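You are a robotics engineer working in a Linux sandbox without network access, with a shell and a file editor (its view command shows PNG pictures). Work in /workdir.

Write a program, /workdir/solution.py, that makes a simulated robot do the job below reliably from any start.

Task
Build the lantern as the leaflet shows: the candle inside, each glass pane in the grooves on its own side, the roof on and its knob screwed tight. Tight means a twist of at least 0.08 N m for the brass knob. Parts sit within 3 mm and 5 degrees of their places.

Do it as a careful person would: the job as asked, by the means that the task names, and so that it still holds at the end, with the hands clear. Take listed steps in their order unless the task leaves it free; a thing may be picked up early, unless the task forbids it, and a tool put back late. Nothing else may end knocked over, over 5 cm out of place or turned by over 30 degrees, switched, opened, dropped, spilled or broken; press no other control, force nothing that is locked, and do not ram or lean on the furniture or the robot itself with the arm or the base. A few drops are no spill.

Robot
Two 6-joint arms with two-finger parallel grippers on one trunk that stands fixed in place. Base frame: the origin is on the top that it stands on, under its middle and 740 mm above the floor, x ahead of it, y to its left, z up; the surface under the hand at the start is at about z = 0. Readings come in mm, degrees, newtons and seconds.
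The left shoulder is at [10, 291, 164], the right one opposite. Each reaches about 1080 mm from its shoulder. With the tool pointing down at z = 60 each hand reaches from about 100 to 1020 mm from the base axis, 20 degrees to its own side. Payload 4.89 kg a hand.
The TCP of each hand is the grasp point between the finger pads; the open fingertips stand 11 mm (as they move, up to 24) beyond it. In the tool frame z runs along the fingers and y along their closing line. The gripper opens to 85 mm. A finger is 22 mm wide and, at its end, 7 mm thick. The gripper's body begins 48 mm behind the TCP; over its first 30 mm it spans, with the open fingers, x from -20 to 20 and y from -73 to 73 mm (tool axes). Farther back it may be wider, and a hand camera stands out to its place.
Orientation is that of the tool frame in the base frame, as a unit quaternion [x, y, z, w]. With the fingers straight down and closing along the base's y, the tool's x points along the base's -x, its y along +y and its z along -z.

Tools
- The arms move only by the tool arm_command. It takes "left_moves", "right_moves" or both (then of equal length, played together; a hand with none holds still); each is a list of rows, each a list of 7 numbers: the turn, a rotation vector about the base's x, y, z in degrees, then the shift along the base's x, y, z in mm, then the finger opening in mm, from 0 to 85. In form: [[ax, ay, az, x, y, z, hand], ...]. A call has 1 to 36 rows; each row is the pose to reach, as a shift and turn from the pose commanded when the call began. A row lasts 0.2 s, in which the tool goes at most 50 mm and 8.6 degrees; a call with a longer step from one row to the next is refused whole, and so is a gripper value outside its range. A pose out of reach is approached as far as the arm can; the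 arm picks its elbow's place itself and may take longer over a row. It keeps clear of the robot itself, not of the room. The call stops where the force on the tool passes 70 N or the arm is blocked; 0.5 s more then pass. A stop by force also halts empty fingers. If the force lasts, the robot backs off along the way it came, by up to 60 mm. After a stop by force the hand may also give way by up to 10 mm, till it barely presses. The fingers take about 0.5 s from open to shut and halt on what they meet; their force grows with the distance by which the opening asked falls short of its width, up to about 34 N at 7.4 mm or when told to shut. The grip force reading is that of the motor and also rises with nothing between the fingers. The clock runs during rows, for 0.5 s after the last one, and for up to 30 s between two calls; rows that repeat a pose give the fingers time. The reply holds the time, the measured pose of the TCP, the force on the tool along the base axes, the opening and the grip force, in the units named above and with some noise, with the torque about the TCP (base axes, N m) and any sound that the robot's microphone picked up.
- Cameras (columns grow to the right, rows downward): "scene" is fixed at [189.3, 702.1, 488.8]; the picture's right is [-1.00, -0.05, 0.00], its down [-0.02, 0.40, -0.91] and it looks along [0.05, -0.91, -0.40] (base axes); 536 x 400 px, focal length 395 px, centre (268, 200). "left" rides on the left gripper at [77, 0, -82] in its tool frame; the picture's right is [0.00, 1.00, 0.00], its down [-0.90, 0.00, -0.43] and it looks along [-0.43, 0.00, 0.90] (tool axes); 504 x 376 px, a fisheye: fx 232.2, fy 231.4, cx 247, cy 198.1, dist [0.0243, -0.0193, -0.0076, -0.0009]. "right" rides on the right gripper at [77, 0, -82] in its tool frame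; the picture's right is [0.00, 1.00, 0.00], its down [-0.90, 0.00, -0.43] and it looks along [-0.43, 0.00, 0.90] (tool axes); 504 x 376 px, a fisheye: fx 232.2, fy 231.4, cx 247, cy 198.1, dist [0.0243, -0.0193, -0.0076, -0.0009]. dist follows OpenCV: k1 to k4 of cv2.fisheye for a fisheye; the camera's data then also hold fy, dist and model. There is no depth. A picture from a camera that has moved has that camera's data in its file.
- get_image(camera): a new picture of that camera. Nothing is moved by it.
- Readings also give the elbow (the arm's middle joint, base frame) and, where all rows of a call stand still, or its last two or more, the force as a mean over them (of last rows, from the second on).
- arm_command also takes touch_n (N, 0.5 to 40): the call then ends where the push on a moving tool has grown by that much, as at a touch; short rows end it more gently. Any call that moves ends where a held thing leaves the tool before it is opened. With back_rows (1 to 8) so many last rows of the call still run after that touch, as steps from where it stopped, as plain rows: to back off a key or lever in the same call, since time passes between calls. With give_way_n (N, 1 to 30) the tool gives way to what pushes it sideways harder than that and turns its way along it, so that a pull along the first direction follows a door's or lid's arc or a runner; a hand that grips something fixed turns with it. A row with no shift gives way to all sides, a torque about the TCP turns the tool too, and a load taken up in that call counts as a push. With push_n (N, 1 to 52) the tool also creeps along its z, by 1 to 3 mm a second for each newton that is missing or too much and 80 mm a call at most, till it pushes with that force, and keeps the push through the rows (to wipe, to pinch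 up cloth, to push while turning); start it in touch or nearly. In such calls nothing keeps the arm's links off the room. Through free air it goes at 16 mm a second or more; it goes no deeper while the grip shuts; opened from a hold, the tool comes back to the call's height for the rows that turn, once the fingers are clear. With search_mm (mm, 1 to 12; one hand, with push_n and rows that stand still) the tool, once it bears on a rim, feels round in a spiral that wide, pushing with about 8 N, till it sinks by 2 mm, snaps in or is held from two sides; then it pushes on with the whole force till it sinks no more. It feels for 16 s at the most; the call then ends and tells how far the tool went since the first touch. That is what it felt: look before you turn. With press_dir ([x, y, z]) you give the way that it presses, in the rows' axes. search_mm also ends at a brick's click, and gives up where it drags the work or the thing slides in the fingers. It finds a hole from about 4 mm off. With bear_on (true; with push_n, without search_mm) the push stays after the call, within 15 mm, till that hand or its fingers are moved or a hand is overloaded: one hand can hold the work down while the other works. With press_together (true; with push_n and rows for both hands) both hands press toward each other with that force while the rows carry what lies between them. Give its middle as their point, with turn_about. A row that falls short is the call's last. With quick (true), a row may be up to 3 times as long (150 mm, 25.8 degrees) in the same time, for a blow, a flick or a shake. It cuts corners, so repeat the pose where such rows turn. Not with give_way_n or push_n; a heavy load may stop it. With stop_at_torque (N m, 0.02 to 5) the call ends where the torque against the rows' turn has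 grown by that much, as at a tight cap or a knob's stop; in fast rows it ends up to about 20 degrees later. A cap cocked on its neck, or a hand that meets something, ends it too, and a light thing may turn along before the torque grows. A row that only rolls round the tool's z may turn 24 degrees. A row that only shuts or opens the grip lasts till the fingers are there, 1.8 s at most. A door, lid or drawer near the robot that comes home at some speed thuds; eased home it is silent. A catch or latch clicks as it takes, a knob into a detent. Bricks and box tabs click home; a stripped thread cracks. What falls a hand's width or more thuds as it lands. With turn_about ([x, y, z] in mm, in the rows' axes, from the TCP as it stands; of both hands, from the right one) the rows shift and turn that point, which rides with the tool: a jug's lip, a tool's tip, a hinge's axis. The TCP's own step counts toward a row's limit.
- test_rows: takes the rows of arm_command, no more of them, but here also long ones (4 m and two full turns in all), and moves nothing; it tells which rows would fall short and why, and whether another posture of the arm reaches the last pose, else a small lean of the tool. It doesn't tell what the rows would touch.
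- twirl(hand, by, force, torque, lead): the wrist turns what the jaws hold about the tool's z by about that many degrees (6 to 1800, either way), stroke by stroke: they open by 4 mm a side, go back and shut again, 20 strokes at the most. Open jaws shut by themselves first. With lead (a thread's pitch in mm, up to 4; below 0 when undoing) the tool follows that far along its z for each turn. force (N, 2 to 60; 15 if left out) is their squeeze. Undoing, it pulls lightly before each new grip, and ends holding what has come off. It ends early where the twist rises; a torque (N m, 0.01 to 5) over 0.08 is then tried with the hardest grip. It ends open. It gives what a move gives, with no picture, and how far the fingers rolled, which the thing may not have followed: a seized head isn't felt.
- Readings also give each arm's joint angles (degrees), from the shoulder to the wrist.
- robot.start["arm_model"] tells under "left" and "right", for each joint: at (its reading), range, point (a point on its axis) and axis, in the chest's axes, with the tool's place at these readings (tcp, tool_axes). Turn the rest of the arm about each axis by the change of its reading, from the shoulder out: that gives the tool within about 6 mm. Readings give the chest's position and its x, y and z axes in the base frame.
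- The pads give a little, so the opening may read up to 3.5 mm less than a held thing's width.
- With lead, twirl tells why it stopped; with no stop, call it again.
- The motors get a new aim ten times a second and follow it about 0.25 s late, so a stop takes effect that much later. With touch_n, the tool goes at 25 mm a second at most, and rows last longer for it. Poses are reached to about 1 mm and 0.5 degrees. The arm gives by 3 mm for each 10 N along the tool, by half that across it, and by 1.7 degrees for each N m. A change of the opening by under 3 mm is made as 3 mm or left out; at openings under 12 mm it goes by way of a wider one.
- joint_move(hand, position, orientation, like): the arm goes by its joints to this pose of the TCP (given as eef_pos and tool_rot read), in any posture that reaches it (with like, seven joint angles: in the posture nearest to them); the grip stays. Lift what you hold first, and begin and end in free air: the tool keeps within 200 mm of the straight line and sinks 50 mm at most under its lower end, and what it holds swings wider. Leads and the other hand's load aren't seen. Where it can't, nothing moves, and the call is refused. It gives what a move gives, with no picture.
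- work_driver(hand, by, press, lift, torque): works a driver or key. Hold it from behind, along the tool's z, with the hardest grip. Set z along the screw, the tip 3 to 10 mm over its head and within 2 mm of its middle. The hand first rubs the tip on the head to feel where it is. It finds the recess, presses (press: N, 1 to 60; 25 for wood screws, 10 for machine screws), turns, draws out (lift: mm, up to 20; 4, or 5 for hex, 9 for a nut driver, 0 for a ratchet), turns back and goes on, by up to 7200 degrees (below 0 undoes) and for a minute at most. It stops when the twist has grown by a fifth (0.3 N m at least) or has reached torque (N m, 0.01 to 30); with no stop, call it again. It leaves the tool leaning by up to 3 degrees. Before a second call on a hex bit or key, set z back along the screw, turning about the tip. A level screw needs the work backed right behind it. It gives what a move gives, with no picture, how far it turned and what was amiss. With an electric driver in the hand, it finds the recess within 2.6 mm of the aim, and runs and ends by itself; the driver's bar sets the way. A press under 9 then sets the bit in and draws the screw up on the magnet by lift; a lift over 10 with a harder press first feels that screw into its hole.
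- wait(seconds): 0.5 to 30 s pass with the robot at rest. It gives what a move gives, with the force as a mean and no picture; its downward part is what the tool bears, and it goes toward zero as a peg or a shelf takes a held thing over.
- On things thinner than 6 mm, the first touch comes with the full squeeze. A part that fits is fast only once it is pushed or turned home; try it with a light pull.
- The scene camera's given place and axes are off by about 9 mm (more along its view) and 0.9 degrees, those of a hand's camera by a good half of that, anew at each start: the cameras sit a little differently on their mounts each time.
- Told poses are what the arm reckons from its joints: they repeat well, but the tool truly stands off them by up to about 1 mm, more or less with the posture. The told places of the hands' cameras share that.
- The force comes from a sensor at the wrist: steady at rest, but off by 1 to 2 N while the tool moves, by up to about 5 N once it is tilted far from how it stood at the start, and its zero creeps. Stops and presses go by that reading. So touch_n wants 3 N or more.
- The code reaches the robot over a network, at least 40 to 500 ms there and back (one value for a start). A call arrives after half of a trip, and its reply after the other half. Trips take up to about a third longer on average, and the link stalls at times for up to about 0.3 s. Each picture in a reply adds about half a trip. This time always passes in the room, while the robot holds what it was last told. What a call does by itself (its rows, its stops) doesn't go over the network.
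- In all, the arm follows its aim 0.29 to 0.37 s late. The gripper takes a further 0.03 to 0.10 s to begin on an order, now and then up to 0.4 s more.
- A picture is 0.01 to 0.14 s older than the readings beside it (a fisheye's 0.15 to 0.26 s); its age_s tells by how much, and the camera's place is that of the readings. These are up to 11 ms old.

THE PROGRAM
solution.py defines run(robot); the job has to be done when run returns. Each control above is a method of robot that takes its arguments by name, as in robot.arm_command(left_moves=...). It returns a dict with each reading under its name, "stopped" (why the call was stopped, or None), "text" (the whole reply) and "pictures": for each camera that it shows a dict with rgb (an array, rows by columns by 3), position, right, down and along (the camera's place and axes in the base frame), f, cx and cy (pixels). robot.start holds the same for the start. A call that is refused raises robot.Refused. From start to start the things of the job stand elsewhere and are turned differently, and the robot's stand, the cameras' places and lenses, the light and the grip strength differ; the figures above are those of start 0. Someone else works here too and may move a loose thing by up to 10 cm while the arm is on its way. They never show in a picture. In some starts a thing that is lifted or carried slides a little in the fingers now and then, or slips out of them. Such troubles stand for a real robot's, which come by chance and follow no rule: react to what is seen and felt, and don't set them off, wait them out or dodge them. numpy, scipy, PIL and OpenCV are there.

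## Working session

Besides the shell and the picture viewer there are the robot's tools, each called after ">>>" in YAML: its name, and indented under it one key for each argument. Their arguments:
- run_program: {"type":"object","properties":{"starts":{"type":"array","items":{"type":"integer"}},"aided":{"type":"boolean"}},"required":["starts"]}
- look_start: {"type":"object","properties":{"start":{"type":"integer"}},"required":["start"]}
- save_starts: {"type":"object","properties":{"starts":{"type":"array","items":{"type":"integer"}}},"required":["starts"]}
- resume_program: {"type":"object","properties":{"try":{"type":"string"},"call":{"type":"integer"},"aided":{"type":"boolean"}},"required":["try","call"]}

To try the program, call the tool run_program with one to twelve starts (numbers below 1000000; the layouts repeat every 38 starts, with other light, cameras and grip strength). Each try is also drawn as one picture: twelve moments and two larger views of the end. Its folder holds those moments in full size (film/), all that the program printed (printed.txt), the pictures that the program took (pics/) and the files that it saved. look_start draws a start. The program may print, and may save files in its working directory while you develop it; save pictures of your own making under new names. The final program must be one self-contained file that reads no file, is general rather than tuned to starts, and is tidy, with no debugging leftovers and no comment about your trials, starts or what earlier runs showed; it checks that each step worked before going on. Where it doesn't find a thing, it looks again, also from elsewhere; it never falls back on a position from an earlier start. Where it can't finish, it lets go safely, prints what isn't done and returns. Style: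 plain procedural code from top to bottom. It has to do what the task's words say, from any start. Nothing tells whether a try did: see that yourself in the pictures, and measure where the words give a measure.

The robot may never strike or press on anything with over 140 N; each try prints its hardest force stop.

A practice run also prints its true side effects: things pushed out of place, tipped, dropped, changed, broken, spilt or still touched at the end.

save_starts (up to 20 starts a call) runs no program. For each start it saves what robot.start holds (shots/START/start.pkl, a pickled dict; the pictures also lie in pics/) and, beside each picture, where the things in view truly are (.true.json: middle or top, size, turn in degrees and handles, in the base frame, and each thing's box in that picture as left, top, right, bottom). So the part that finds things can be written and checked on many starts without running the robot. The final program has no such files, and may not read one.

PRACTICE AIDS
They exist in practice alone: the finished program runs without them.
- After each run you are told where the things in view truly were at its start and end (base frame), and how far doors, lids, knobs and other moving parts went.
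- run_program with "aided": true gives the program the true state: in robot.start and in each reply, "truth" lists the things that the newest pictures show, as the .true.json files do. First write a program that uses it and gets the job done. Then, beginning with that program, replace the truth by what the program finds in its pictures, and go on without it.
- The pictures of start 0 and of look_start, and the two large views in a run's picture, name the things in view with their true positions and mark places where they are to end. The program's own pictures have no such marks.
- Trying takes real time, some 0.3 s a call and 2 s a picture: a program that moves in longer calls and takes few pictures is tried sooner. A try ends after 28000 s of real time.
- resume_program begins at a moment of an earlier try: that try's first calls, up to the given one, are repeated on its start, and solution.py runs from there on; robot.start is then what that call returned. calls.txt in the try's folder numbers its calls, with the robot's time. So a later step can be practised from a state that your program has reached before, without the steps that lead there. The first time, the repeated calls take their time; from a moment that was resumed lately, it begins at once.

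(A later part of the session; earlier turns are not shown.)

```bash
cd /workdir; cat dev/job.py dev/main.py
```

```text
# ---------------------------------------------------------------- choosing how to move a part

GRIP_HEIGHT = {"candle": 28.5, "post": 110, "pane": 94, "roof": 56, "knob": 26}
GRIP_EVERY = {"candle": 15, "post": 90, "pane": 180, "roof": 90, "knob": 15}
WIDTH = {"candle": 37, "post": 16, "pane": 3, "roof": 28, "knob": 25.5}
OPENING = {"candle": 58, "post": 36, "pane": 24, "roof": 50, "knob": 45}
DEPTH = {"candle": 7, "post": 18, "pane": 112, "roof": 9, "knob": 5}
LOOK_FROM = {"candle": 15, "post": 65, "pane": 30, "roof": 20, "knob": 15}
TOUCH = {"candle": 4, "post": 7, "pane": 5, "roof": 6, "knob": 4}
PLAY = {"candle": 1.2, "post": 1.8, "pane": 1.2, "roof": 1.1, "knob": 1.1}
SHORTFALL = {"candle": 4, "post": 6, "pane": 10, "roof": 3, "knob": 1.8}
SEARCHES = ([(0, 0), (1.2, 0), (-1.2, 0), (0, 0.8), (0, -0.8), (0, 0)],
            [(0, 0), (2.4, 0), (-2.4, 0), (1, 1), (-1, -1), (1, -1), (-1, 1), (0, 1.8), (0, -1.8), (0, 0)])


def grips_of(name):
    """Poses of the tool, in the part's frame, at which it can hold the part; each with its lean."""
    return [(abs(lean), pointing_down([0, 0, GRIP_HEIGHT[kind(name)] - 12], yaw) @
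             frame([0, 0, 0], turn([0, lean, 0])) @ frame(-12 * UP))
            for lean in (0, -15, 15, -28) for yaw in range(0, 360, GRIP_EVERY[kind(name)])]


def places_of(name, first_side=None):
    """Poses in the base's frame at which the part is where it belongs."""
    if kind(name) == "post":
        return free_sockets()
    if kind(name) == "pane":
        side = 90 * (PANES.index(name) + (state["first side"] if first_side is None else first_side))
        return [standing(spin(side) @ vec(0, -45, 22), side + flip) for flip in (0, 180)]
    height = {"candle": 22, "roof": 125, "knob": 184}[name]
    return [standing(height * UP, yaw) for yaw in range(0, 360, 90 if name == "roof" else 60)]


def column_room(hand, poses, name, grips):
    """Room for the hand on its way straight between each of the poses and the height at which it carries the part."""
    level, gap = travel_height(GRIP_HEIGHT[kind(name)]), OPENING[kind(name)]
    lower = [shifted(pose, UP * t * max(0, level - pose[2, 3])) for pose in poses for t in (0, 0.25, 0.55)]
    loads = [load_spheres(name, grip) for grip in grips]
    return np.minimum(clearance(hand, lower, gap, [name]).reshape(-1, 3).min(1),
                      clearance(hand, [raised(pose, level) for pose in poses], gap, [name], loads))


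def turn_cost(a, b):
    return 0.008 * abs(wrap(heading(a[:3, 1]) - heading(b[:3, 1])))


def best_place(hand, name, grip, places):
    """Merit of the best of the places for a part that is held with this grip, and that place."""
    poses = [state["things"]["base"] @ place @ grip for place in places]
    room = column_room(hand, poses, name, [grip])
    merits = [min(r, 12) - turn_cost(pose, pointing_down([0, 0, 0], 0)) for r, pose in zip(room, poses)]
    return max(merits), places[int(np.argmax(merits))]


def best_grip(name, places):
    """Merit of the best way to take the part to one of the places, with the hand and the grip for it."""
    best = (-np.inf, None, None)
    for hand in HANDS:
        grips = grips_of(name)
        poses = [state["things"][name] @ grip for _, grip in grips]
        rooms = column_room(hand, poses, name, [grip for _, grip in grips])
        merits = [min(room, 12) - 0.4 * lean - turn_cost(pose, state[hand]["aim"]) - (state[hand]["aim"][2, 3] > 600) * 2
                  - 4 * sum(gap_between(pose, failed)[1] < 20 for failed in state["failed grips"])
                  for room, (lean, _), pose in zip(rooms, grips, poses)]
        for k in np.argsort(merits)[::-1]:
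            if merits[k] > best[0]:
                shortage = min(0, best_place(hand, name, grips[k][1], places)[0] - 10)
                best = max(best, (merits[k] + shortage, hand, grips[k][1]), key=lambda way: way[0])
    return best


def roomiest(hand, poses):
    """The first of the poses that leaves the hand enough room, or else the one that leaves most."""
    load = load_of(hand)
    poses = [raised(pose, travel_height(hang_of(pose, load))) for pose in poses]
    return poses[int(np.argmax(np.minimum(clearance(hand, poses, state[hand]["gap"], load=load), 10)))]


def level_shift(pose, x, y):
    """The tool's pose shifted along the level directions of its own x and y."""
    across = pose[:3, 1] * [1, 1, 0]
    return shifted(pose, x * np.cross(UP, across) + y * across)


# ---------------------------------------------------------------- taking a part

def locate(name, views, shift, least=0.35):
    """Correct the pose of a thing that stands about where it was last seen."""
    pose, shares = fit_edges(views, name, state["things"][name], spread_of(name, shift))
    if shares.min() < least:
        raise Trouble(f"the {name} is not where it was")
    record(name, pose)
    return pose


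def holds(hand):
    return abs(reading(hand, "finger_gap") - state[hand]["held"]["width"]) < 2


def check_hold(hand):
    if not holds(hand):
        raise Trouble(f"the {state[hand]['held']['name']} is not between the fingers")


def look_at_load(hand, lifted=True):
    """Take a picture and correct from it how the part sits in the fingers; once lifted, it may slide down or swing."""
    check_hold(hand)
    held, view = state[hand]["held"], look(hand)
    name, across = held["name"], view["tool"][:3, 1]
    pose = view["load"][name]
    pads = frame(apply(pose, UP * (GRIP_HEIGHT[kind(name)] - 10)), np.stack([np.cross(across, UP), across, UP], 1))
    x, z, pitch = (0.4, 6, 5) if lifted else (1.2, 0.3, 0.05)
    if kind(name) in ENDS:
        pose = fit_ends(view, name, pose, pads, vec(x, z, pitch / 2))
        pose = fit_edges([view], name, pose, (0, 0.4, 0, 0.2, 0, 0.4), (2.5, 1.5), pads)[0]
    else:
        yaw, pitch = float(name == "roof"), pitch * (name != "knob")
        starts = [moved(pose, pads, [0, 0, dz], [0, angle, 0]) for dz, angle in ((0, 0), (-z, 0), (0, 2 * pitch), (0, -2 * pitch))]
        slid, better = max((fit_edges([view], name, start, (x, 0.4, z, 0.3, pitch, 4 * yaw), (10, 5, 2.5, 1.5), pads)
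                            for start in starts), key=lambda fit: fit[1][0])
        pose, share = fit_edges([view], name, pose, (x, 0.4, 0.3, 0.2, 0.1, yaw), (2.5, 1.5), pads)
        if better[0] > share[0] + 0.1:
            pose = slid
    held["grip"] = np.linalg.inv(pose) @ view["tool"]
    view["load"][name] = pose
    return view


def upright_grip(pose, grip):
    """The tool's pose for a grip on a part that leans a little: at its place on the part, but not leaning with it."""
    return frame(apply(pose, grip[:3, 3]), spin(yaw_of(pose)) @ grip[:3, :3])


def approach(hand, name, grip):
    """Look at the part from aside and from above; returns its pose and that of the tool for this grip."""
    things, on_table = state["things"], not state[OTHER[hand]]["held"]
    goal, least = things[name] @ grip, 0.35 if on_table else 0.22
    travel(hand, roomiest(hand, [level_shift(goal, x, y) for x in (-30, 0, 30) for y in (65, -65)]), gap=OPENING[kind(name)])
    views = [look(hand)]
    if on_table:
        seen = refine(name, things[name], views)[0]
        things[name] = seen @ standing([0, 0, 0], 90 * round(wrap(yaw_of(things[name]) - yaw_of(seen)) / 90))
    travel(hand, shifted(upright_grip(locate(name, views, 2, least), grip), 52 * UP))
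    views.append(look(hand))
    if on_table and kind(name) in HOLDER:
        things[name] = best_fit(views, name, things[name], 4)[0]
    pose = locate(name, views if kind(name) == "pane" else views[1:], 2, least)
    if kind(name) == "post":
        things[name] = turn_to_grooves(views, pose)
    return things[name], upright_grip(pose, grip)


def weight_on(hand):
    order("wait", seconds=0.6)
    return -reading(hand, "wrist_force")[2]


def grasp(hand, name, pose, goal, origin):
    """Come down over the part to the goal and shut the fingers; origin is where it can be set down again."""
    settle(hand, shifted(goal, 45 * UP), np.zeros(3), 0.7)
    state[hand]["unloaded"] = weight_on(hand)
    go(hand, shifted(state[hand]["aim"], -45 * UP), step=5, touch_n=6)
    state["handled"].add(name)
    go(hand, gap=0, rest=2)
    state[hand]["held"] = {"name": name, "grip": centred(tool_pose(hand), pose, name), "from": origin,
                           "width": WIDTH[kind(name)], "by top": True}


def take(name):
    """Grip the part in the way that suits its place best, and lift it."""
    things = state["things"]
    if name == PANES[0]:
        state["first side"] = max(range(4), key=lambda side: min(
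            best_grip(pane, places_of(pane, side))[0] for pane in PANES if pane in things))
    for _ in range(2):
        merit, hand, grip = best_grip(name, places_of(name))
        if merit < -16:
            raise Trouble(f"no arm can get at the {name}")
        state["hand"] = hand
        pose, goal = approach(hand, name, grip)
        if best_place(hand, name, np.linalg.inv(pose) @ goal, places_of(name))[0] > min(merit, 4):
            break
    state["failed grips"].append(goal)
    grasp(hand, name, pose, goal, goal)
    origin = state[hand]["aim"]
    things.pop(name)
    look_at_load(hand, lifted=False)
    go(hand, shifted(origin, 24 * UP), step=4, rest=0)
    if kind(name) in HOLDER and weight_on(hand) - state[hand]["unloaded"] > 2.9:
        move(hand, origin, step=4, touch_n=6)
        let_go(hand)
        raise Trouble(f"the {HOLDER[kind(name)]} came up with the {name}")
    check_hold(hand)
    state["failed grips"].clear()


def let_go(hand):
    """Open the fingers a little wider than what is between them."""
    state[hand]["held"] = None
    move(hand, shifted(state[hand]["aim"], 0.6 * UP), gap=min(85.0, float(reading(hand, "finger_gap")) + 17), rest=2)


def set_down(hand):
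    """Take the held part back to where it came from and leave it there."""
    origin = state[hand]["held"]["from"]
    travel(hand, shifted(origin, 25 * UP))
    move(hand, shifted(origin, -2 * UP), step=2, touch_n=4)
    let_go(hand)
    go(hand, shifted(state[hand]["aim"], 40 * UP), step=15)


def centred(tool, pose, name):
    """The grip on a part that stood at the pose, once the pads have centred and straightened it."""
    grip = np.linalg.inv(pose) @ tool
    across = grip[:3, 1] * [1, 1, 0]
    if kind(name) in ("post", "pane"):
        across = np.round(across)
    across /= np.linalg.norm(across)
    axes = turn(np.degrees(np.cross(grip[:3, 1], across))) @ grip[:3, :3]
    return frame(grip[:3, 3] - across * (grip[:3, 3] @ across), axes)


# ---------------------------------------------------------------- putting a part in

def settle(hand, goal, point, tolerance):
    """Bring a point that rides with the tool over its goal, trying out the arm's small steps."""
    aim, lags, tried = goal, [], []
    for _ in range(6):
        go(hand, aim)
        reached = apply(tool_pose(hand), point)
        error = np.linalg.norm((reached - apply(goal, point))[:2])
        if error < tolerance:
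            return
        tried.append((error, aim))
        lags.append((reached - apply(aim, point)) * [1, 1, 0])
        aim = shifted(goal, -np.mean(lags, 0))
    go(hand, min(tried, key=lambda entry: entry[0])[1])


def seat_for(name, place, views):
    """Where the part has to go: a pane between its two posts as they stand, any other part by the base."""
    seat = state["things"]["base"] @ place
    if kind(name) != "pane":
        return seat
    tops = []
    for post in sorted(POSTS, key=lambda post: np.linalg.norm(state["things"][post][:3, 3] - seat[:3, 3]))[:2]:
        pose, _ = fit_edges(views, post, state["things"][post], (0.3, 0.3, 0, 0.25, 0.25, 1), (2, 1.5))
        tops.append(apply(pose, 130 * UP))
    yaw = yaw_of(seat) + wrap(heading(tops[1] - tops[0]) - yaw_of(seat), 180)
    return standing(at_height(np.mean(tops, 0), seat[2, 3]), yaw)


def way_in(hand, name, seat):
    """Poses of the tool that take the part from just above the rim to a little below its seat.

    A pane dips one corner into its groove first, eases that post outward and levels out. It then weaves
    to and fro, so that an edge that rides on the lip of its groove drops in.
    """
    grip, depth = state[hand]["held"]["grip"], DEPTH[kind(name)]
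    poses = [shifted(seat, UP * (depth + 5)) @ grip]
    if kind(name) == "pane":
        entries = [[seat @ frame([side * (41 + x), 0, depth + z], turn([0, side * tilt, 0])) @ frame([-41 * side, 0, 0]) @ grip
                    for x, z, tilt in ((-1.8, 5, 6), (-1.8, -5, 6), (1.6, -5, 6), (1.6, -5, 0), (0, -7, 0))] for side in (1, -1)]
        stages = max(entries, key=lambda stages: clearance(hand, stages[:2], 3).min())
        poses = stages[:1] + [pose for a, b in zip(stages, stages[1:]) for pose in steps_between(a, b, 1.2, 0.8)]
        poses += [seat @ frame([0, 2.5 * np.sin(k * np.pi / 6), depth - 7 - k]) @ grip for k in range(1, 25)]
        depth -= 36
    heights = np.r_[np.arange(depth + 4, depth - 6, -1), np.arange(depth - 6, 10, -3), np.arange(min(depth - 6, 10), -6, -1)]
    return poses + [shifted(seat, UP * height) @ grip for height in heights]


def sink(hand, name, seat, poses):
    """Lower the part through the poses till it touches; returns how far above its seat it is then."""
    grip = state[hand]["held"]["grip"]
    settle(hand, poses[0], np.linalg.inv(grip)[:3, 3], 0.3)
    lag = (state[hand]["aim"] - poses[0])[:3, 3]
    move(hand, *[shifted(pose, lag) for pose in poses[1:]], rest=0, touch_n=TOUCH[kind(name)])
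    check_hold(hand)
    return (tool_pose(hand) @ np.linalg.inv(grip))[2, 3] - seat[2, 3]


def feel_in(hand, name, place, search):
    """Look from close by and try the offsets of the search in turn; returns whether the part has gone in."""
    held, depth = state[hand]["held"], DEPTH[kind(name)]
    hover = shifted(state["things"]["base"] @ place @ held["grip"], UP * (depth + LOOK_FROM[kind(name)]))
    asides = [level_shift(hover, 0, side * 14 * (kind(name) in ENDS)) for side in (1, -1)]
    travel(hand, min(asides, key=lambda pose: gap_between(pose, state["things"]["base"])[0]))
    views = [look_at_load(hand)]
    if name != "roof":
        locate("base", views, 1.0, 0.3)
    seat, rim = seat_for(name, place, views), depth
    way = way_in(hand, name, seat)
    go(hand, at_level(way[0], hover[2, 3]), rest=0)
    for x, y in PLAY[kind(name)] * np.array(search):
        poses = [level_shift(pose, x, y) for pose in way]
        above = sink(hand, name, seat, poses)
        if above < rim - depth + SHORTFALL[kind(name)]:
            return True
        rim = max(rim, above)
        go(hand, raised(state[hand]["aim"], poses[0][2, 3]), step=4, rest=0)
        if kind(name) == "pane" and above < depth - 15:
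            break
    return False


def shows(name, pose, view):
    """Whether the picture shows the part at the pose: a pane by its colour, any other part by its edges."""
    if kind(name) == "pane":
        points = apply(pose, lattice([-28, -14, 0, 14, 28], [0], [40, 70, 98]))
        return votes([view], points[None], blocks(state["things"], [name]))[..., COLOURS.index(name)].mean() > 0.12
    found, share = fit_edges([view], name, pose, spread_of(name, 2), (3, 1.5))
    return share[0] > 0.45 and gap_between(found, pose)[0] < 5


def confirm(hand, name, place, above):
    """Look at the part's place from above it, at a pane's from beside that, and count the part in if it is there."""
    things = state["things"]
    things[name] = things["base"] @ place
    if kind(name) == "pane":
        above = roomiest(hand, sorted([level_shift(above, 0, y) for y in (65, -65)],
                                      key=lambda pose: -gap_between(pose, things["base"])[0]))
    travel(hand, above)
    if not shows(name, things[name], look(hand)):
        raise Trouble(f"the {name} is not to be seen in its place")
    state["built"][name] = place


def put(hand):
    """Carry the held part to the lantern, feel it into its place, let go and see that it has stayed there."""
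    things, held = state["things"], state[hand]["held"]
    name = held["name"]
    place = best_place(hand, name, held["grip"], places_of(name))[1]
    back = -150 if name == "roof" else -60
    for search in SEARCHES:
        centre = frame(things["base"][:3, 3], (things["base"] @ place @ held["grip"])[:3, :3])
        shifts = ((back, 0), (back, 60), (back, -60), (0, back), (0, -back), (0, 0))
        travel(hand, roomiest(hand, [level_shift(centre, x, y) for x, y in shifts]))
        locate("base", [look_at_load(hand)], 4)
        if feel_in(hand, name, place, search):
            break
    else:
        raise Trouble(f"the {name} does not go in")
    let_go(hand)
    go(hand, shifted(state[hand]["aim"], 52 * UP), step=15)
    confirm(hand, name, place, state[hand]["aim"])


def tighten(hand):
    """Screw the knob down till the wrist feels it go tight."""
    things, built = state["things"], state["built"]
    for _ in range(6):
        poses = [pointing_down(things["knob"][:3, 3] + UP * GRIP_HEIGHT["knob"], yaw) for yaw in range(0, 360, 30)]
        room = np.minimum(column_room(hand, poses, "knob", []), 60)
        goal = poses[int(np.argmax(room + np.roll(room, 2) + np.roll(room, -2)))]
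        travel(hand, shifted(goal, 45 * UP), gap=OPENING["knob"])
        view = look(hand)
        locate("base", [view], 4)
        if not shows("knob", things["knob"], view):
            del built["knob"]
            raise Trouble("the knob is not on the roof")
        goal = frame(things["knob"][:3, 3] + UP * GRIP_HEIGHT["knob"], goal[:3, :3])
        settle(hand, shifted(goal, 30 * UP), np.zeros(3), 0.4)
        go(hand, shifted(state[hand]["aim"], -31 * UP), step=5, touch_n=6)
        reply = order("twirl", hand=hand, by=900, force=15, torque=0.12, lead=1.0)
        state[hand].update(aim=tool_pose(hand), gap=OPENING["knob"])
        built["knob"] = raised(shifted(built["knob"], -UP * abs(reply.get("fingers rolled", 0)) / 360), 178)
        record("base", things["base"])
        go(hand, shifted(state[hand]["aim"], 45 * UP), step=15)
        if "torque asked for" in (reply["stopped"] or ""):
            state["tight"] = True
            return
    raise Trouble("the knob does not go tight")


# ---------------------------------------------------------------- the job

def begin(robot):
    state.update({"robot": robot, "reply": robot.start, "things": {}, "built": {}, "failed grips": [],
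                  "handled": set(), "doubtful": set(), "hand": "right", "tight": False})
    for hand in HANDS:
        pose = tool_pose(hand)
        state[hand] = {"aim": pose, "gap": 85.0, "fix": np.zeros(12), "held": None,
                       "mount": axes_of(robot.start["pictures"][hand]).T @ pose[:3, :3],
                       "shoulder": vec(*robot.start["arm_model"][hand]["point"][0]) + robot.start["chest position"]}


def take_stock(name, attempt):
    """After a mishap: go up and find everything anew. A part that is still held by its top is kept for two more tries."""
    order("wait", seconds=1.0)
    state["doubtful"] = state["handled"] & {name}
    for hand in HANDS:
        if state[hand]["held"] and not holds(hand):
            let_go(hand)
    for hand in HANDS:
        if state[hand]["held"]:
            state["things"].pop(name, None)
            if not state[hand]["held"]["by top"] or attempt % 3 == 2:
                set_down(hand)
    hand = state["hand"]
    views = overview(hand, attempt)
    if not state[hand]["held"]:
        views += overview(OTHER[hand], attempt)
    find_all(views)


def next_part():
    return next((name for name in PARTS if name not in state["built"]), "knob")


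def work_on(name):
    """Do what is next to do for the part."""
    held = state[state["hand"]]["held"]
    if held and not held["by top"]:
        hand_over(state["hand"])
    elif held:
        put(state["hand"])
    elif name in state["built"]:
        tighten(state["hand"])
    elif name in state["doubtful"] or name not in state["things"]:
        recover(name)
    else:
        take(name)


def build(views):
    """Put the parts in, one by one; after a mishap look round and go on from how things are then."""
    mishaps, sure = dict.fromkeys(PARTS, 0), True
    while not state["tight"] and mishaps[next_part()] < 12:
        name = next_part()
        try:
            if not sure:
                take_stock(name, mishaps[name] - 1)
            elif "base" not in state["things"]:
                find_all(views)
            else:
                work_on(name)
            sure = True
        except Trouble as trouble:
            print(f"At the {name}: {trouble}.")
            mishaps[name] += 1
            sure = False


def withdraw():
    """Set down what is still held and take the hand out of the way."""
    for hand in HANDS:
        if state[hand]["held"]:
            set_down(hand)
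    travel(state["hand"], parked(state["hand"]))


def run(robot):
    begin(robot)
    try:
        build(first_survey())
        withdraw()
    except Trouble as trouble:
        print(f"Stopped: {trouble}.")
    missing = [name for name in PARTS if name not in state["built"]]
    if missing:
        print("Not done: these parts are not in the lantern:", ", ".join(missing))
    print("The lantern is built and its knob is tight." if state["tight"] else "Not done: the knob is not screwed tight.")
```

```bash
cd /workdir; cat dev/fallen.py dev/rescue.py
```

```text
# ---------------------------------------------------------------- finding a part that has fallen

COLOUR_OF = {"candle": "white", "post": "walnut", "roof": "copper", "knob": "brass"}
WAIST = {"candle": 8, "post": 65, "pane": 54, "roof": 41, "knob": 15.5}
PIECES = {"post": [BODIES["post"]], "pane": [BODIES["pane"]], "candle": [BODIES["candle"][::3]],
          "roof": [np.r_[BODIES["roof"], ring(14, 30)], np.r_[ring(14, 30), ring(14, 52)]],
          "knob": [np.r_[ring(6.7, 0, 12), ring(6.7, 10, 12)], np.r_[ring(6.7, 6.5, 12), BODIES["knob"][36::3]]]}


def waist_of(name, pose):
    return pose @ frame(UP * WAIST[kind(name)])


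def tilt_of(pose):
    return float(np.degrees(np.arccos(np.clip(pose[2, 2], -1, 1))))


def rolled_level(name, pose):
    """The pose of a lying part, turned about its own axis till its x is level and its y points up."""
    axes = spin(heading(pose[:3, 2]) + 90) @ turn([tilt_of(pose), 0, 0])
    return frame(waist_of(name, pose)[:3, 3], axes) @ frame(-UP * WAIST[kind(name)])


def spot_fallen(name, views):
    """Where the part's colour shows, for a post also the way in which it lies, and how well it shows."""
    if kind(name) == "post":
        shapes = [(np.c_[[-54, -27, 0, 27, 54], np.zeros(5), heights], lattice([-40, 0, 40], [-26, 26], [heights[2]]), range(0, period, 6))
                  for heights, period in (([14] * 5, 180), ([38] * 5, 180), ([14, 22, 30, 38, 46], 360))]
    else:
        radius = {"pane": 34, "roof": 45, "candle": 10, "knob": 6}[kind(name)]
        shapes = [(ring(radius, z), ring(2 * radius + 12, z), [0]) for z in (14, 30)]
    if kind(name) == "pane":
        shapes.append((lattice([-33, 0, 33], [0], [30, 70]), lattice([-75, 75], [0], [50]), range(0, 180, 10)))
    colour = COLOUR_OF.get(kind(name), name)
    grid = survey_grid(views, vec(340, -20, 0), vec(380, 640), 4, blocks(state["things"], [name]))
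    matches = [(*best_match(grid, [(colour, 1, inner), (colour, -0.7, outer)], yaws, robot_places()), inner[:, 2].mean())
               for inner, outer, yaws in shapes]
    pose, score, height = max(matches, key=lambda match: match[1])
    return at_level(pose, height), score


def paint(canvas, view, pieces, pose, value):
    """Fill the silhouettes of convex pieces."""
    for piece in pieces:
        pixels = np.round(8 * project(view, apply(pose, piece))).astype(np.int32)
        cv2.fillConvexPoly(canvas, cv2.convexHull(pixels), value, shift=3)
    return canvas


def gain_map(name, view):
    """For each pixel, what speaks for or against the part being there; nothing does where other parts are."""
    likeness = colour_maps(view)[..., COLOURS.index(COLOUR_OF.get(kind(name), name))]
    pixels = np.dstack(np.indices(likeness.shape)[::-1])
    gain = ((likeness - 0.4) * unhidden(view, on_level(view, pixels, 10), STAND)).astype(np.float32)
    for other, pose in state["things"].items():
        if other in PARTS and other != name:
            paint(gain, view, PIECES[kind(other)], pose, 0)
    return gain


def search_pose(name, views, spot):
    """The pose near the spot in which the part covers most of its colour, by drawing ever closer guesses."""
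    random, gains = np.random.default_rng(0), [gain_map(name, view) for view in views]
    scatter = np.ptp(np.concatenate(PIECES[kind(name)]), axis=0).max() / 20

    def rated(pose):
        if kind(name) == "post" and lean_of(pose) > 40:
            pose = rolled_level(name, pose)
        lowest = apply(pose, np.concatenate(PIECES[kind(name)]))[:, 2].min()
        pose = shifted(pose, UP * (-lowest if lowest < 12 else 21 - lowest if lowest < 32 else 0))
        pieces = [body_of(name, pose)] if kind(name) == "post" else PIECES[kind(name)]
        masks = [paint(np.zeros(gain.shape, np.uint8), view, pieces, pose, 1) for view, gain in zip(views, gains)]
        return sum(cv2.mean(gain, mask)[0] * cv2.countNonZero(mask) for gain, mask in zip(gains, masks)), pose

    turns = [*Rotation.random(300, random).as_matrix(), *(turn(random.normal(0, 8, 3)) for _ in range(30)),
             *(turn(random.normal(0, 8, 3)) @ turn([0, 90, 0]) @ spin(90) for _ in range(70))]
    guesses = [rated(spot @ frame(random.normal(0, scatter, 3), axes) @ frame(-UP * WAIST[kind(name)])) for axes in turns]
    for size in np.geomspace(1, 0.05, 14):
        guesses = sorted(guesses, key=lambda guess: -guess[0])[:12]
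        guesses += [rated(moved(pose, waist_of(name, pose), random.normal(0, 1.6 * scatter * size, 3), random.normal(0, 25 * size, 3)))
                    for _, pose in guesses for _ in range(14)]
    return max(guesses, key=lambda guess: guess[0])[1]


def groove_line(name, face, view, heights):
    """Along the face of a post that looks along x: above zero where the view shows a groove, below where it shows none."""
    strip = apply(face, lattice([8], np.linspace(-6, 6, 25), heights).reshape(25, -1, 3))
    eye = apply(np.linalg.inv(face), view["pose"][:3, 3])
    seen = unhidden(view, strip[12], blocks(state["things"], [name]))
    if eye[0] < 0.6 * abs(eye[1]) or seen[50:-50].sum() < 25:
        return 0 * heights
    light = gaussian_filter1d(sample(np.log(view["rgb"].astype(np.float32).mean(2) + 6), project(view, strip)), 1.5)
    line = (np.minimum(light[:-12], light[12:]) - light[6:-6]).max(0)
    depth = np.median(line[50:-50][seen[50:-50]])
    return (np.clip(line, 0, depth) - depth / 2) * seen * (depth > 0.17)


def ends_evidence(name, pose, views):
    """How much speaks for a post's top being where the pose has it, and how far along itself the post has to shift.

    Its grooves run out at its top and end short of its foot.
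    """
    heights = np.arange(-30, 161)
    groove = sum(groove_line(name, pose @ standing([0, 0, 0], yaw), view, heights) for view in views for yaw in range(0, 360, 90))
    line = apply(pose, lattice([-5, 5], [8], heights)).reshape(2, -1, 3)
    wood = votes(views, line, blocks(state["things"], [name]))[..., COLOURS.index("walnut")].mean(0)
    wood -= np.median(wood) / 2
    matches = [max((groove[first + k:first + k + 113].sum() + wood[30 + k:160 + k].sum() - 0.01 * k * k, k) for k in range(-15, 16))
               for first in (47, 30)]
    return (matches[0][0] - matches[1][0]) / 8, max(matches)[1]


def top_evidence(name, pose, view):
    """How much the view speaks for the part's top being where the pose has it.

    A pane has its white blossom above the middle; a candle has its amber flame in the middle of its top.
    """
    if kind(name) == "pane":
        points = [apply(pose, lattice(range(-12, 13, 4), [0], heights)) for heights in (range(62, 75, 3), range(34, 47, 3))]
        upper, lower = votes([view], np.array(points), [])[..., COLOURS.index("white")].mean(1)
        return upper - lower
    eye = apply(np.linalg.inv(pose), view["pose"][:3, 3])
    facing = np.round(eye[2] / np.linalg.norm(eye))
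    warmth = np.log(view["rgb"].astype(np.float32) + 10) @ np.float32([1, 0, -1])
    middle, rim = sample(warmth, project(view, apply(pose, [ring(radius, 16 * (facing > 0)) for radius in (1.5, 12)])))
    return (np.median(middle) - np.median(rim) - 0.3) * facing


def hole_depth(pose, view):
    """How much darker than its rim the middle of a standing knob is from above, as it is with the thread up."""
    top = standing(waist_of("knob", pose)[:3, 3])
    light = np.log(view["rgb"].astype(np.float32).mean(2) + 10)
    middle, rim = sample(light, project(view, apply(top, [ring(1.5, 15), ring(5.5, 15)])))
    return np.median(rim) - np.median(middle)


def right_way_up(name, pose, views):
    """The pose, turned end over end if the pictures say so; None if they do not tell top from foot."""
    if name == "roof":
        return pose
    if kind(name) == "post":
        evidence, shift = ends_evidence(name, pose, views)
        pose = pose @ frame(shift * UP)
    else:
        evidence = sum(top_evidence(name, pose, view) for view in views)
    if abs(evidence) < 0.3:
        return None
    return pose if evidence > 0 else moved(pose, waist_of(name, pose), [0, 0, 0], [0, 180, 0])


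def side_look(hand, name, direction, view):
    """A pose of the tool, as low as may be, from which its camera sees the whole part from that direction."""
    pose = state["things"][name]
    middle, ends = waist_of(name, pose)[:3, 3], apply(pose, lattice([-6, 6], [0], np.linspace(0, 2 * WAIST[kind(name)], 7)))
    for height, slant, aside, yaw in lattice((60, 95, 130, 190), (0.9, 0.6), (0, 25, -25), (0, 85, -85, 45, -45)):
        eye = middle + spin(direction) @ vec(slant * (height + 70), aside, 0)
        goal = pointing_down(at_height(eye, height), direction + 180 + yaw) @ frame([-CAMERA_AT[0], 0, 0])
        seen = {**view, "pose": goal @ np.linalg.inv(view["tool"]) @ view["pose"], "tool": goal}
        if unhidden(seen, ends, blocks(state["things"], [name])).all():
            if clearance(hand, [shifted(goal, rise * UP) for rise in (0, 40, 80, 130)], 85).min() > 10:
                return goal
    return None


def examine(name, spot):
    """Look at the spot from above and from two sides; returns the part's pose, how well it fits, and the views."""
    rounds = [[pointing_down(at_height(spot[:3, 3] + offset, 195), yaw) for yaw in (0, 60, -60, 120, -120)]
              for offset in ring(70, 0, 3)]
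    hand = state["hand"] = max(HANDS, key=lambda hand: sum(min(clearance(hand, poses, 85).max(), 60) for poses in rounds))
    views = []
    for poses in rounds:
        if clearance(hand, poses, 85).max() > 0:
            travel(hand, roomiest(hand, poses), gap=85)
            views.append(look(hand))
    if not views:
        raise Trouble(f"no arm can get at the {name}")
    pose = state["things"][name] = search_pose(name, views, spot)
    spot = standing(waist_of(name, pose)[:3, 3], heading(pose[:3, 2]))
    for side in {"candle": (0, 180), "knob": (90, 210, 330)}.get(name, (90, -90)):
        goal = side_look(hand, name, yaw_of(spot) + side, views[0])
        if goal is not None:
            travel(hand, goal)
            views.append(look(hand))
    pose = search_pose(name, views, spot)
    spread = (3, 3, 3, 5, 5, 5 * (kind(name) in ("pane", "roof") or lean_of(pose) < 40))
    return *fit_edges(views, name, pose, spread, (4, 2.5, 1.5), waist_of(name, pose)), views

# ---------------------------------------------------------------- picking up a part that has fallen

SIDE_WIDTH = {"candle": 37, "post": 16, "pane": 82}
SIDE_HEIGHTS = {"candle": [-5], "post": [65, 45, 25], "pane": [54, 40, 26]}
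SIDE_DEPTH = {"candle": 15, "post": 17, "pane": 11}
RESTING = {"candle": 19, "post": 8, "pane": 1.5}


def laid(name, pose):
    """The pose of a lying part with its x made level and its y up, and flat on the table if it nearly is."""
    middle = waist_of(name, pose)[:3, 3]
    if abs(90 - tilt_of(pose)) < 6 and middle[2] < RESTING[kind(name)] + 5:
        axes = spin(heading(pose[:3, 2])) @ turn([0, 90, 0])
        pose = frame(at_height(middle, RESTING[kind(name)]), axes) @ frame(-UP * WAIST[kind(name)])
    return rolled_level(name, pose)


def side_grips(name):
    """Poses of the tool, in the frame of a laid part, at which it holds the part with its camera toward the foot."""
    return [frame([0, SIDE_DEPTH[kind(name)], height], spin(-90) @ turn([0, 90, 0])) for height in SIDE_HEIGHTS[kind(name)]]


def pick_room(hand, name, goal, gap):
    """Room for the hand on its way along its own z to the goal; little if the tool leans far."""
    poses = [goal @ frame(-back * UP) for back in (3, 25, 55)]
    poses += [raised(poses[-1], height) for height in (140, travel_height(60))]
    return min(clearance(hand, poses, gap, [name]).min(), 50 - tilt_of(goal @ frame([0, 0, 0], DOWN)), 12)


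def pushes_along(body, shift):
    """Poses of the shut fingers behind a body, on the table or on a low support; each with its stroke and a cost."""
    way, middle = shift / np.linalg.norm(shift), body.mean(0)
    across = np.cross(UP, way)
    for aside in (0, 24, -24):
        lane = body[np.abs((body - middle) @ across - aside) < 9]
        if len(lane):
            rear = lane[np.argmin(lane @ way)]
            for back, floor, yaw in lattice((15, 26), (0, 22) if rear[2] > 21 else (0,), range(0, 360, 45)):
                tips = at_height(middle + aside * across + ((rear - middle) @ way - back) * way, floor + 4)
                for lean, toward in ((0, 0), (26, 0), (26, 55), (26, -55)):
                    pose = frame(tips + 0.15 * lean * UP, turn(lean * spin(toward) @ across) @ spin(heading(way) + yaw) @ DOWN)
                    yield pose @ frame(-24 * UP), shift + (back - 10) * way, 0.1 * (abs(aside) + lean)


def push_free(name, pose):
    """Push the part with the shut fingers, past what stands around it, to where it has more room."""
    x, y, low, high = BLOCKS[kind(name)][0]
    body = apply(pose, lattice(np.linspace(-x, x, 2 + x // 6), np.linspace(-y, y, 2 + y // 6), np.linspace(low, high, 12)))
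    obstacles = blocks(state["things"], [name]) + STAND

    def room(points):
        return from_blocks(np.c_[points, np.zeros(len(points))][:, None], obstacles)

    def merit(shift):
        rubbing = sum(np.maximum(np.minimum(room(body), 5) - room(body + t * shift), 0).mean() for t in (0.1, 0.3, 0.6, 1))
        return np.minimum(room((body + shift) * [1, 1, 0] + 5 * UP), 35).mean() - 15 * rubbing

    ways = []
    for shift in sorted(np.r_[ring(50, 0, 24), ring(25, 0, 12)], key=merit)[-8:]:
        pushes, worth = list(pushes_along(body, shift)), merit(shift)
        down = [shifted(start @ frame(-min(rise, 45) * UP), max(0, rise - 45) * UP) for start, _, _ in pushes for rise in (0, 20, 45, 130)]
        along = [shifted(start, t * push) for start, push, _ in pushes for t in (0.35, 0.7, 1)]
        for hand in HANDS:
            spaces = np.minimum(clearance(hand, down, 0).reshape(-1, 4).min(1), clearance(hand, along, 0, [name]).reshape(-1, 3).min(1))
            ways += [(worth + 0.5 * min(space, 6) - cost - turn_cost(start, state[hand]["aim"]), hand, start, push)
                     for space, (start, push, cost) in zip(spaces, pushes) if space > 1]
    if not ways:
        raise Trouble(f"no arm can get at the {name}")
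    _, hand, start, push = max(ways, key=lambda way: way[0])
    state["hand"] = hand
    travel(hand, start @ frame(-45 * UP), gap=0)
    if move(hand, start, shifted(start, -9 * UP), step=3, touch_n=3.5):
        go(hand, shifted(state[hand]["aim"], 0.8 * UP))
    move(hand, shifted(state[hand]["aim"], push), step=4, touch_n=8)
    go(hand, shifted(state[hand]["aim"], -0.1 * push), shifted(state[hand]["aim"], 50 * UP - 0.1 * push), step=10)


def pick_up(name, pose, views):
    """Grip a part that leans by its top and one that lies by its sides; returns whether there was room for that."""
    lying, gap = tilt_of(pose) > 40, OPENING[kind(name)]
    width, grips = WIDTH[kind(name)], [grip for _, grip in grips_of(name)]
    offers = dict.fromkeys(HANDS, [])
    if lying:
        if name == "roof" or kind(name) == "pane" and abs(pose[2, 0]) > 0.12:
            return False
        straight = [grip for lean, grip in grips_of(name) if lean == 0]
        offers = {hand: [(best_place(OTHER[hand], name, grip, places_of(name))[0], grip) for grip in straight] for hand in HANDS}
        width, grips = SIDE_WIDTH[kind(name)], side_grips(name)
        gap, pose = min(85, width + 12), laid(name, pose)
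    ways = []
    for hand in HANDS:
        for grip in grips:
            placing = max(merit for merit, _ in offers[hand]) if lying else best_place(hand, name, grip, places_of(name))[0]
            room = pick_room(hand, name, pose @ grip, gap)
            if room > 1.5 and all(gap_between(pose @ grip, failed)[0] > 8 for failed in state["failed grips"]):
                ways.append((room + min(placing, 8) + 0.1 * grip[2, 3] + (hand == state["hand"]), hand, grip))
    if not ways:
        return False
    _, hand, grip = max(ways, key=lambda way: way[0])
    state["hand"] = hand
    travel(hand, pose @ grip @ frame(-55 * UP), gap=gap)
    views = [look(hand)]
    pose = fit_edges(views, name, pose, (2, 0.3, 2, 0.2, 2, 0) if lying else (2, 2, 0.3, 0.2, 0.2, 2), (3, 1.5), waist_of(name, pose))[0]
    goal = pose @ grip
    state["failed grips"].append(goal)
    settle(hand, goal @ frame(-12 * UP), np.zeros(3), 0.5)
    if move(hand, state[hand]["aim"] @ frame(UP * (12 + 6 * lying)), step=2, touch_n=4) and kind(name) != "pane":
        go(hand, state[hand]["aim"] @ frame(-2.5 * UP))
    move(hand, gap=width - 9 if width > 60 else 0, rest=2)
    deeper = (np.linalg.inv(goal) @ tool_pose(hand))[2, 3]
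    state[hand]["held"] = {"name": name, "grip": grip @ frame(deeper * UP), "from": state[hand]["aim"], "width": width,
                           "by top": not lying, "offers": offers[hand]}
    state["things"].pop(name)
    check_hold(hand)
    go(hand, shifted(state[hand]["aim"], 30 * UP), step=5)
    check_hold(hand)
    state["failed grips"].clear()
    return True


def leaning(point, toward, lean, yaw):
    """The tool with the point between its fingertips, leaning toward a heading and closing across that."""
    return standing(point, toward) @ frame([0, 0, 0], turn([0, lean, 0])) @ pointing_down(17 * UP, yaw)


def turn_over(pose):
    """Grip the fallen knob with the tool leaning toward its top and set it down in the open, leaning the other way.

    Returns whether there was room for that.
    """
    head, tilt, gap = apply(pose, 14 * UP), tilt_of(pose), OPENING["knob"]
    towards = range(0, 360, 30) if tilt > 160 else [heading(pose[:3, 2])]
    ways = [(pick_room(hand, "knob", leaning(head, toward, lean, yaw), gap), hand, toward, lean, yaw)
            for hand, toward, lean, yaw in product(HANDS, towards, (28, 14, 0), (180, 0))]
    room, hand, toward, lean, yaw = max(ways, key=lambda way: min(way[0], 6) * 8 + way[3] + way[4] / 12 + (way[1] == state["hand"]))
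    if room < 1.5:
        return False
    goal, state["hand"] = leaning(head, toward, lean, yaw), hand
    spots = level_grid(vec(350, 100 * SIDE[hand]), vec(90, 240), 30, 14).reshape(-1, 3)
    spots = spots[np.argsort(from_blocks(np.c_[spots, 0 * spots[:, 0]][:, None], blocks(state["things"], ["knob"]) + STAND))[-12:]]
    ends = [(back, leaning(spot, toward, max(lean - tilt, -back), yaw))
            for back, spot, toward in product((55, 38), spots, range(0, 360, 45))]
    rooms = clearance(hand, [shifted(end, rise * UP) for _, end in ends for rise in (0, 100, 240)], gap, ["knob"]).reshape(-1, 3).min(1)
    end = ends[np.argmax([8 * min(room, 8) + back - turn_cost(end, goal) for room, (back, end) in zip(rooms, ends)])][1]
    travel(hand, goal @ frame(-55 * UP), gap=gap)
    settle(hand, goal @ frame(-20 * UP), np.zeros(3), 0.6)
    go(hand, state[hand]["aim"] @ frame(20 * UP), step=3, touch_n=5)
    go(hand, gap=0, rest=2)
    state[hand]["held"] = {"name": "knob", "grip": np.linalg.inv(state["things"].pop("knob")) @ goal, "from": end,
                           "width": WIDTH["knob"], "by top": False}
    check_hold(hand)
    set_down(hand)
    return True


def hand_over(giver):
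    """Hold the part upright for the other hand, which takes it by its top."""
    things, taker, held = state["things"], OTHER[giver], state[giver]["held"]
    name = held["name"]
    travel(giver, pointing_down([380, 0, 350], -30 * SIDE[giver]))
    go(giver, state[giver]["aim"] @ frame([0, 0, 0], turn([0, -90, 0])))
    check_hold(giver)
    things[name] = tool_pose(giver) @ np.linalg.inv(held["grip"])

    def best_offer():
        rooms = clearance(taker, [things[name] @ grip for _, grip in held["offers"]], OPENING[kind(name)], [name])
        return things[name] @ held["offers"][np.argmax(np.minimum(rooms, 12) + [merit for merit, _ in held["offers"]])][1]

    for _ in range(2):
        pose, goal = approach(taker, name, np.linalg.inv(things[name]) @ best_offer())
        if gap_between(goal, best_offer())[1] < 45:
            break
    grasp(taker, name, pose, goal, frame(at_height(held["from"][:3, 3], GRIP_HEIGHT[kind(name)]), goal[:3, :3]))
    check_hold(taker)
    let_go(giver)
    state["hand"] = taker
    go(giver, state[giver]["aim"] @ frame(-70 * UP), step=15)
    make_way_for(taker)
    things.pop(name)
    look_at_load(taker, lifted=False)


def check_place(name, place):
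    """Look from close by whether a part has dropped into its place."""
    base = state["things"]["base"]
    _, hand, grip = max(((best_place(hand, name, grip, [place])[0] - lean, hand, grip)
                         for hand in HANDS for lean, grip in grips_of(name)), key=lambda way: way[0])
    state["hand"] = hand
    go(hand, gap=OPENING[kind(name)])
    confirm(hand, name, place, shifted(base @ place @ grip, 52 * UP))


def recover(name):
    """Find a part that may have fallen, and pick it up unless it stands upright."""
    things = state["things"]
    spot, score = spot_fallen(name, state["views"])
    if score < 0.5 and name in things:
        if kind(name) == "post":
            return state["doubtful"].discard(name)
        spot = waist_of(name, things[name])
    elif score < 0.38:
        place = max(places_of(name), key=lambda place: mark_score(name, things["base"] @ place, state["views"]))
        if kind(name) == "post" or mark_score(name, things["base"] @ place, state["views"]) < 0.2:
            raise Trouble(f"the {name} is not to be seen")
        return check_place(name, place)
    things.pop(name, None)
    pose, shares, views = examine(name, spot)
    things[name] = pose
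    for place in places_of(name) if kind(name) in ("candle", "pane") and lean_of(pose) < 4 else []:
        if gap_between(waist_of(name, pose), waist_of(name, things["base"] @ place))[0] < 3.5:
            return check_place(name, place)
    guess = standing(waist_of(name, pose)[:3, 3], heading(pose[:3, 1]) - 90)
    upright, upright_shares = stand_on_table_or_holder(name, guess, views)
    if name == "knob":
        least = 0.35 if lean_of(pose) < 42 and np.median([hole_depth(pose, view) for view in views]) < 0.4 else np.inf
    else:
        least = 0.35 if lean_of(pose) < 6 else max(0.6, shares.mean())
    if upright_shares.mean() > least:
        state["doubtful"].discard(name)
        return record(name, upright)
    if shares.mean() < 0.25:
        raise Trouble(f"cannot make out how the {name} lies")
    if name == "knob" and turn_over(pose):
        raise Trouble("the knob had to be turned over")
    righted = None if name == "knob" else right_way_up(name, pose, views)
    if righted is None or not pick_up(name, righted, views):
        push_free(name, pose)
        raise Trouble(f"the {name} had to be pushed into the open")
```

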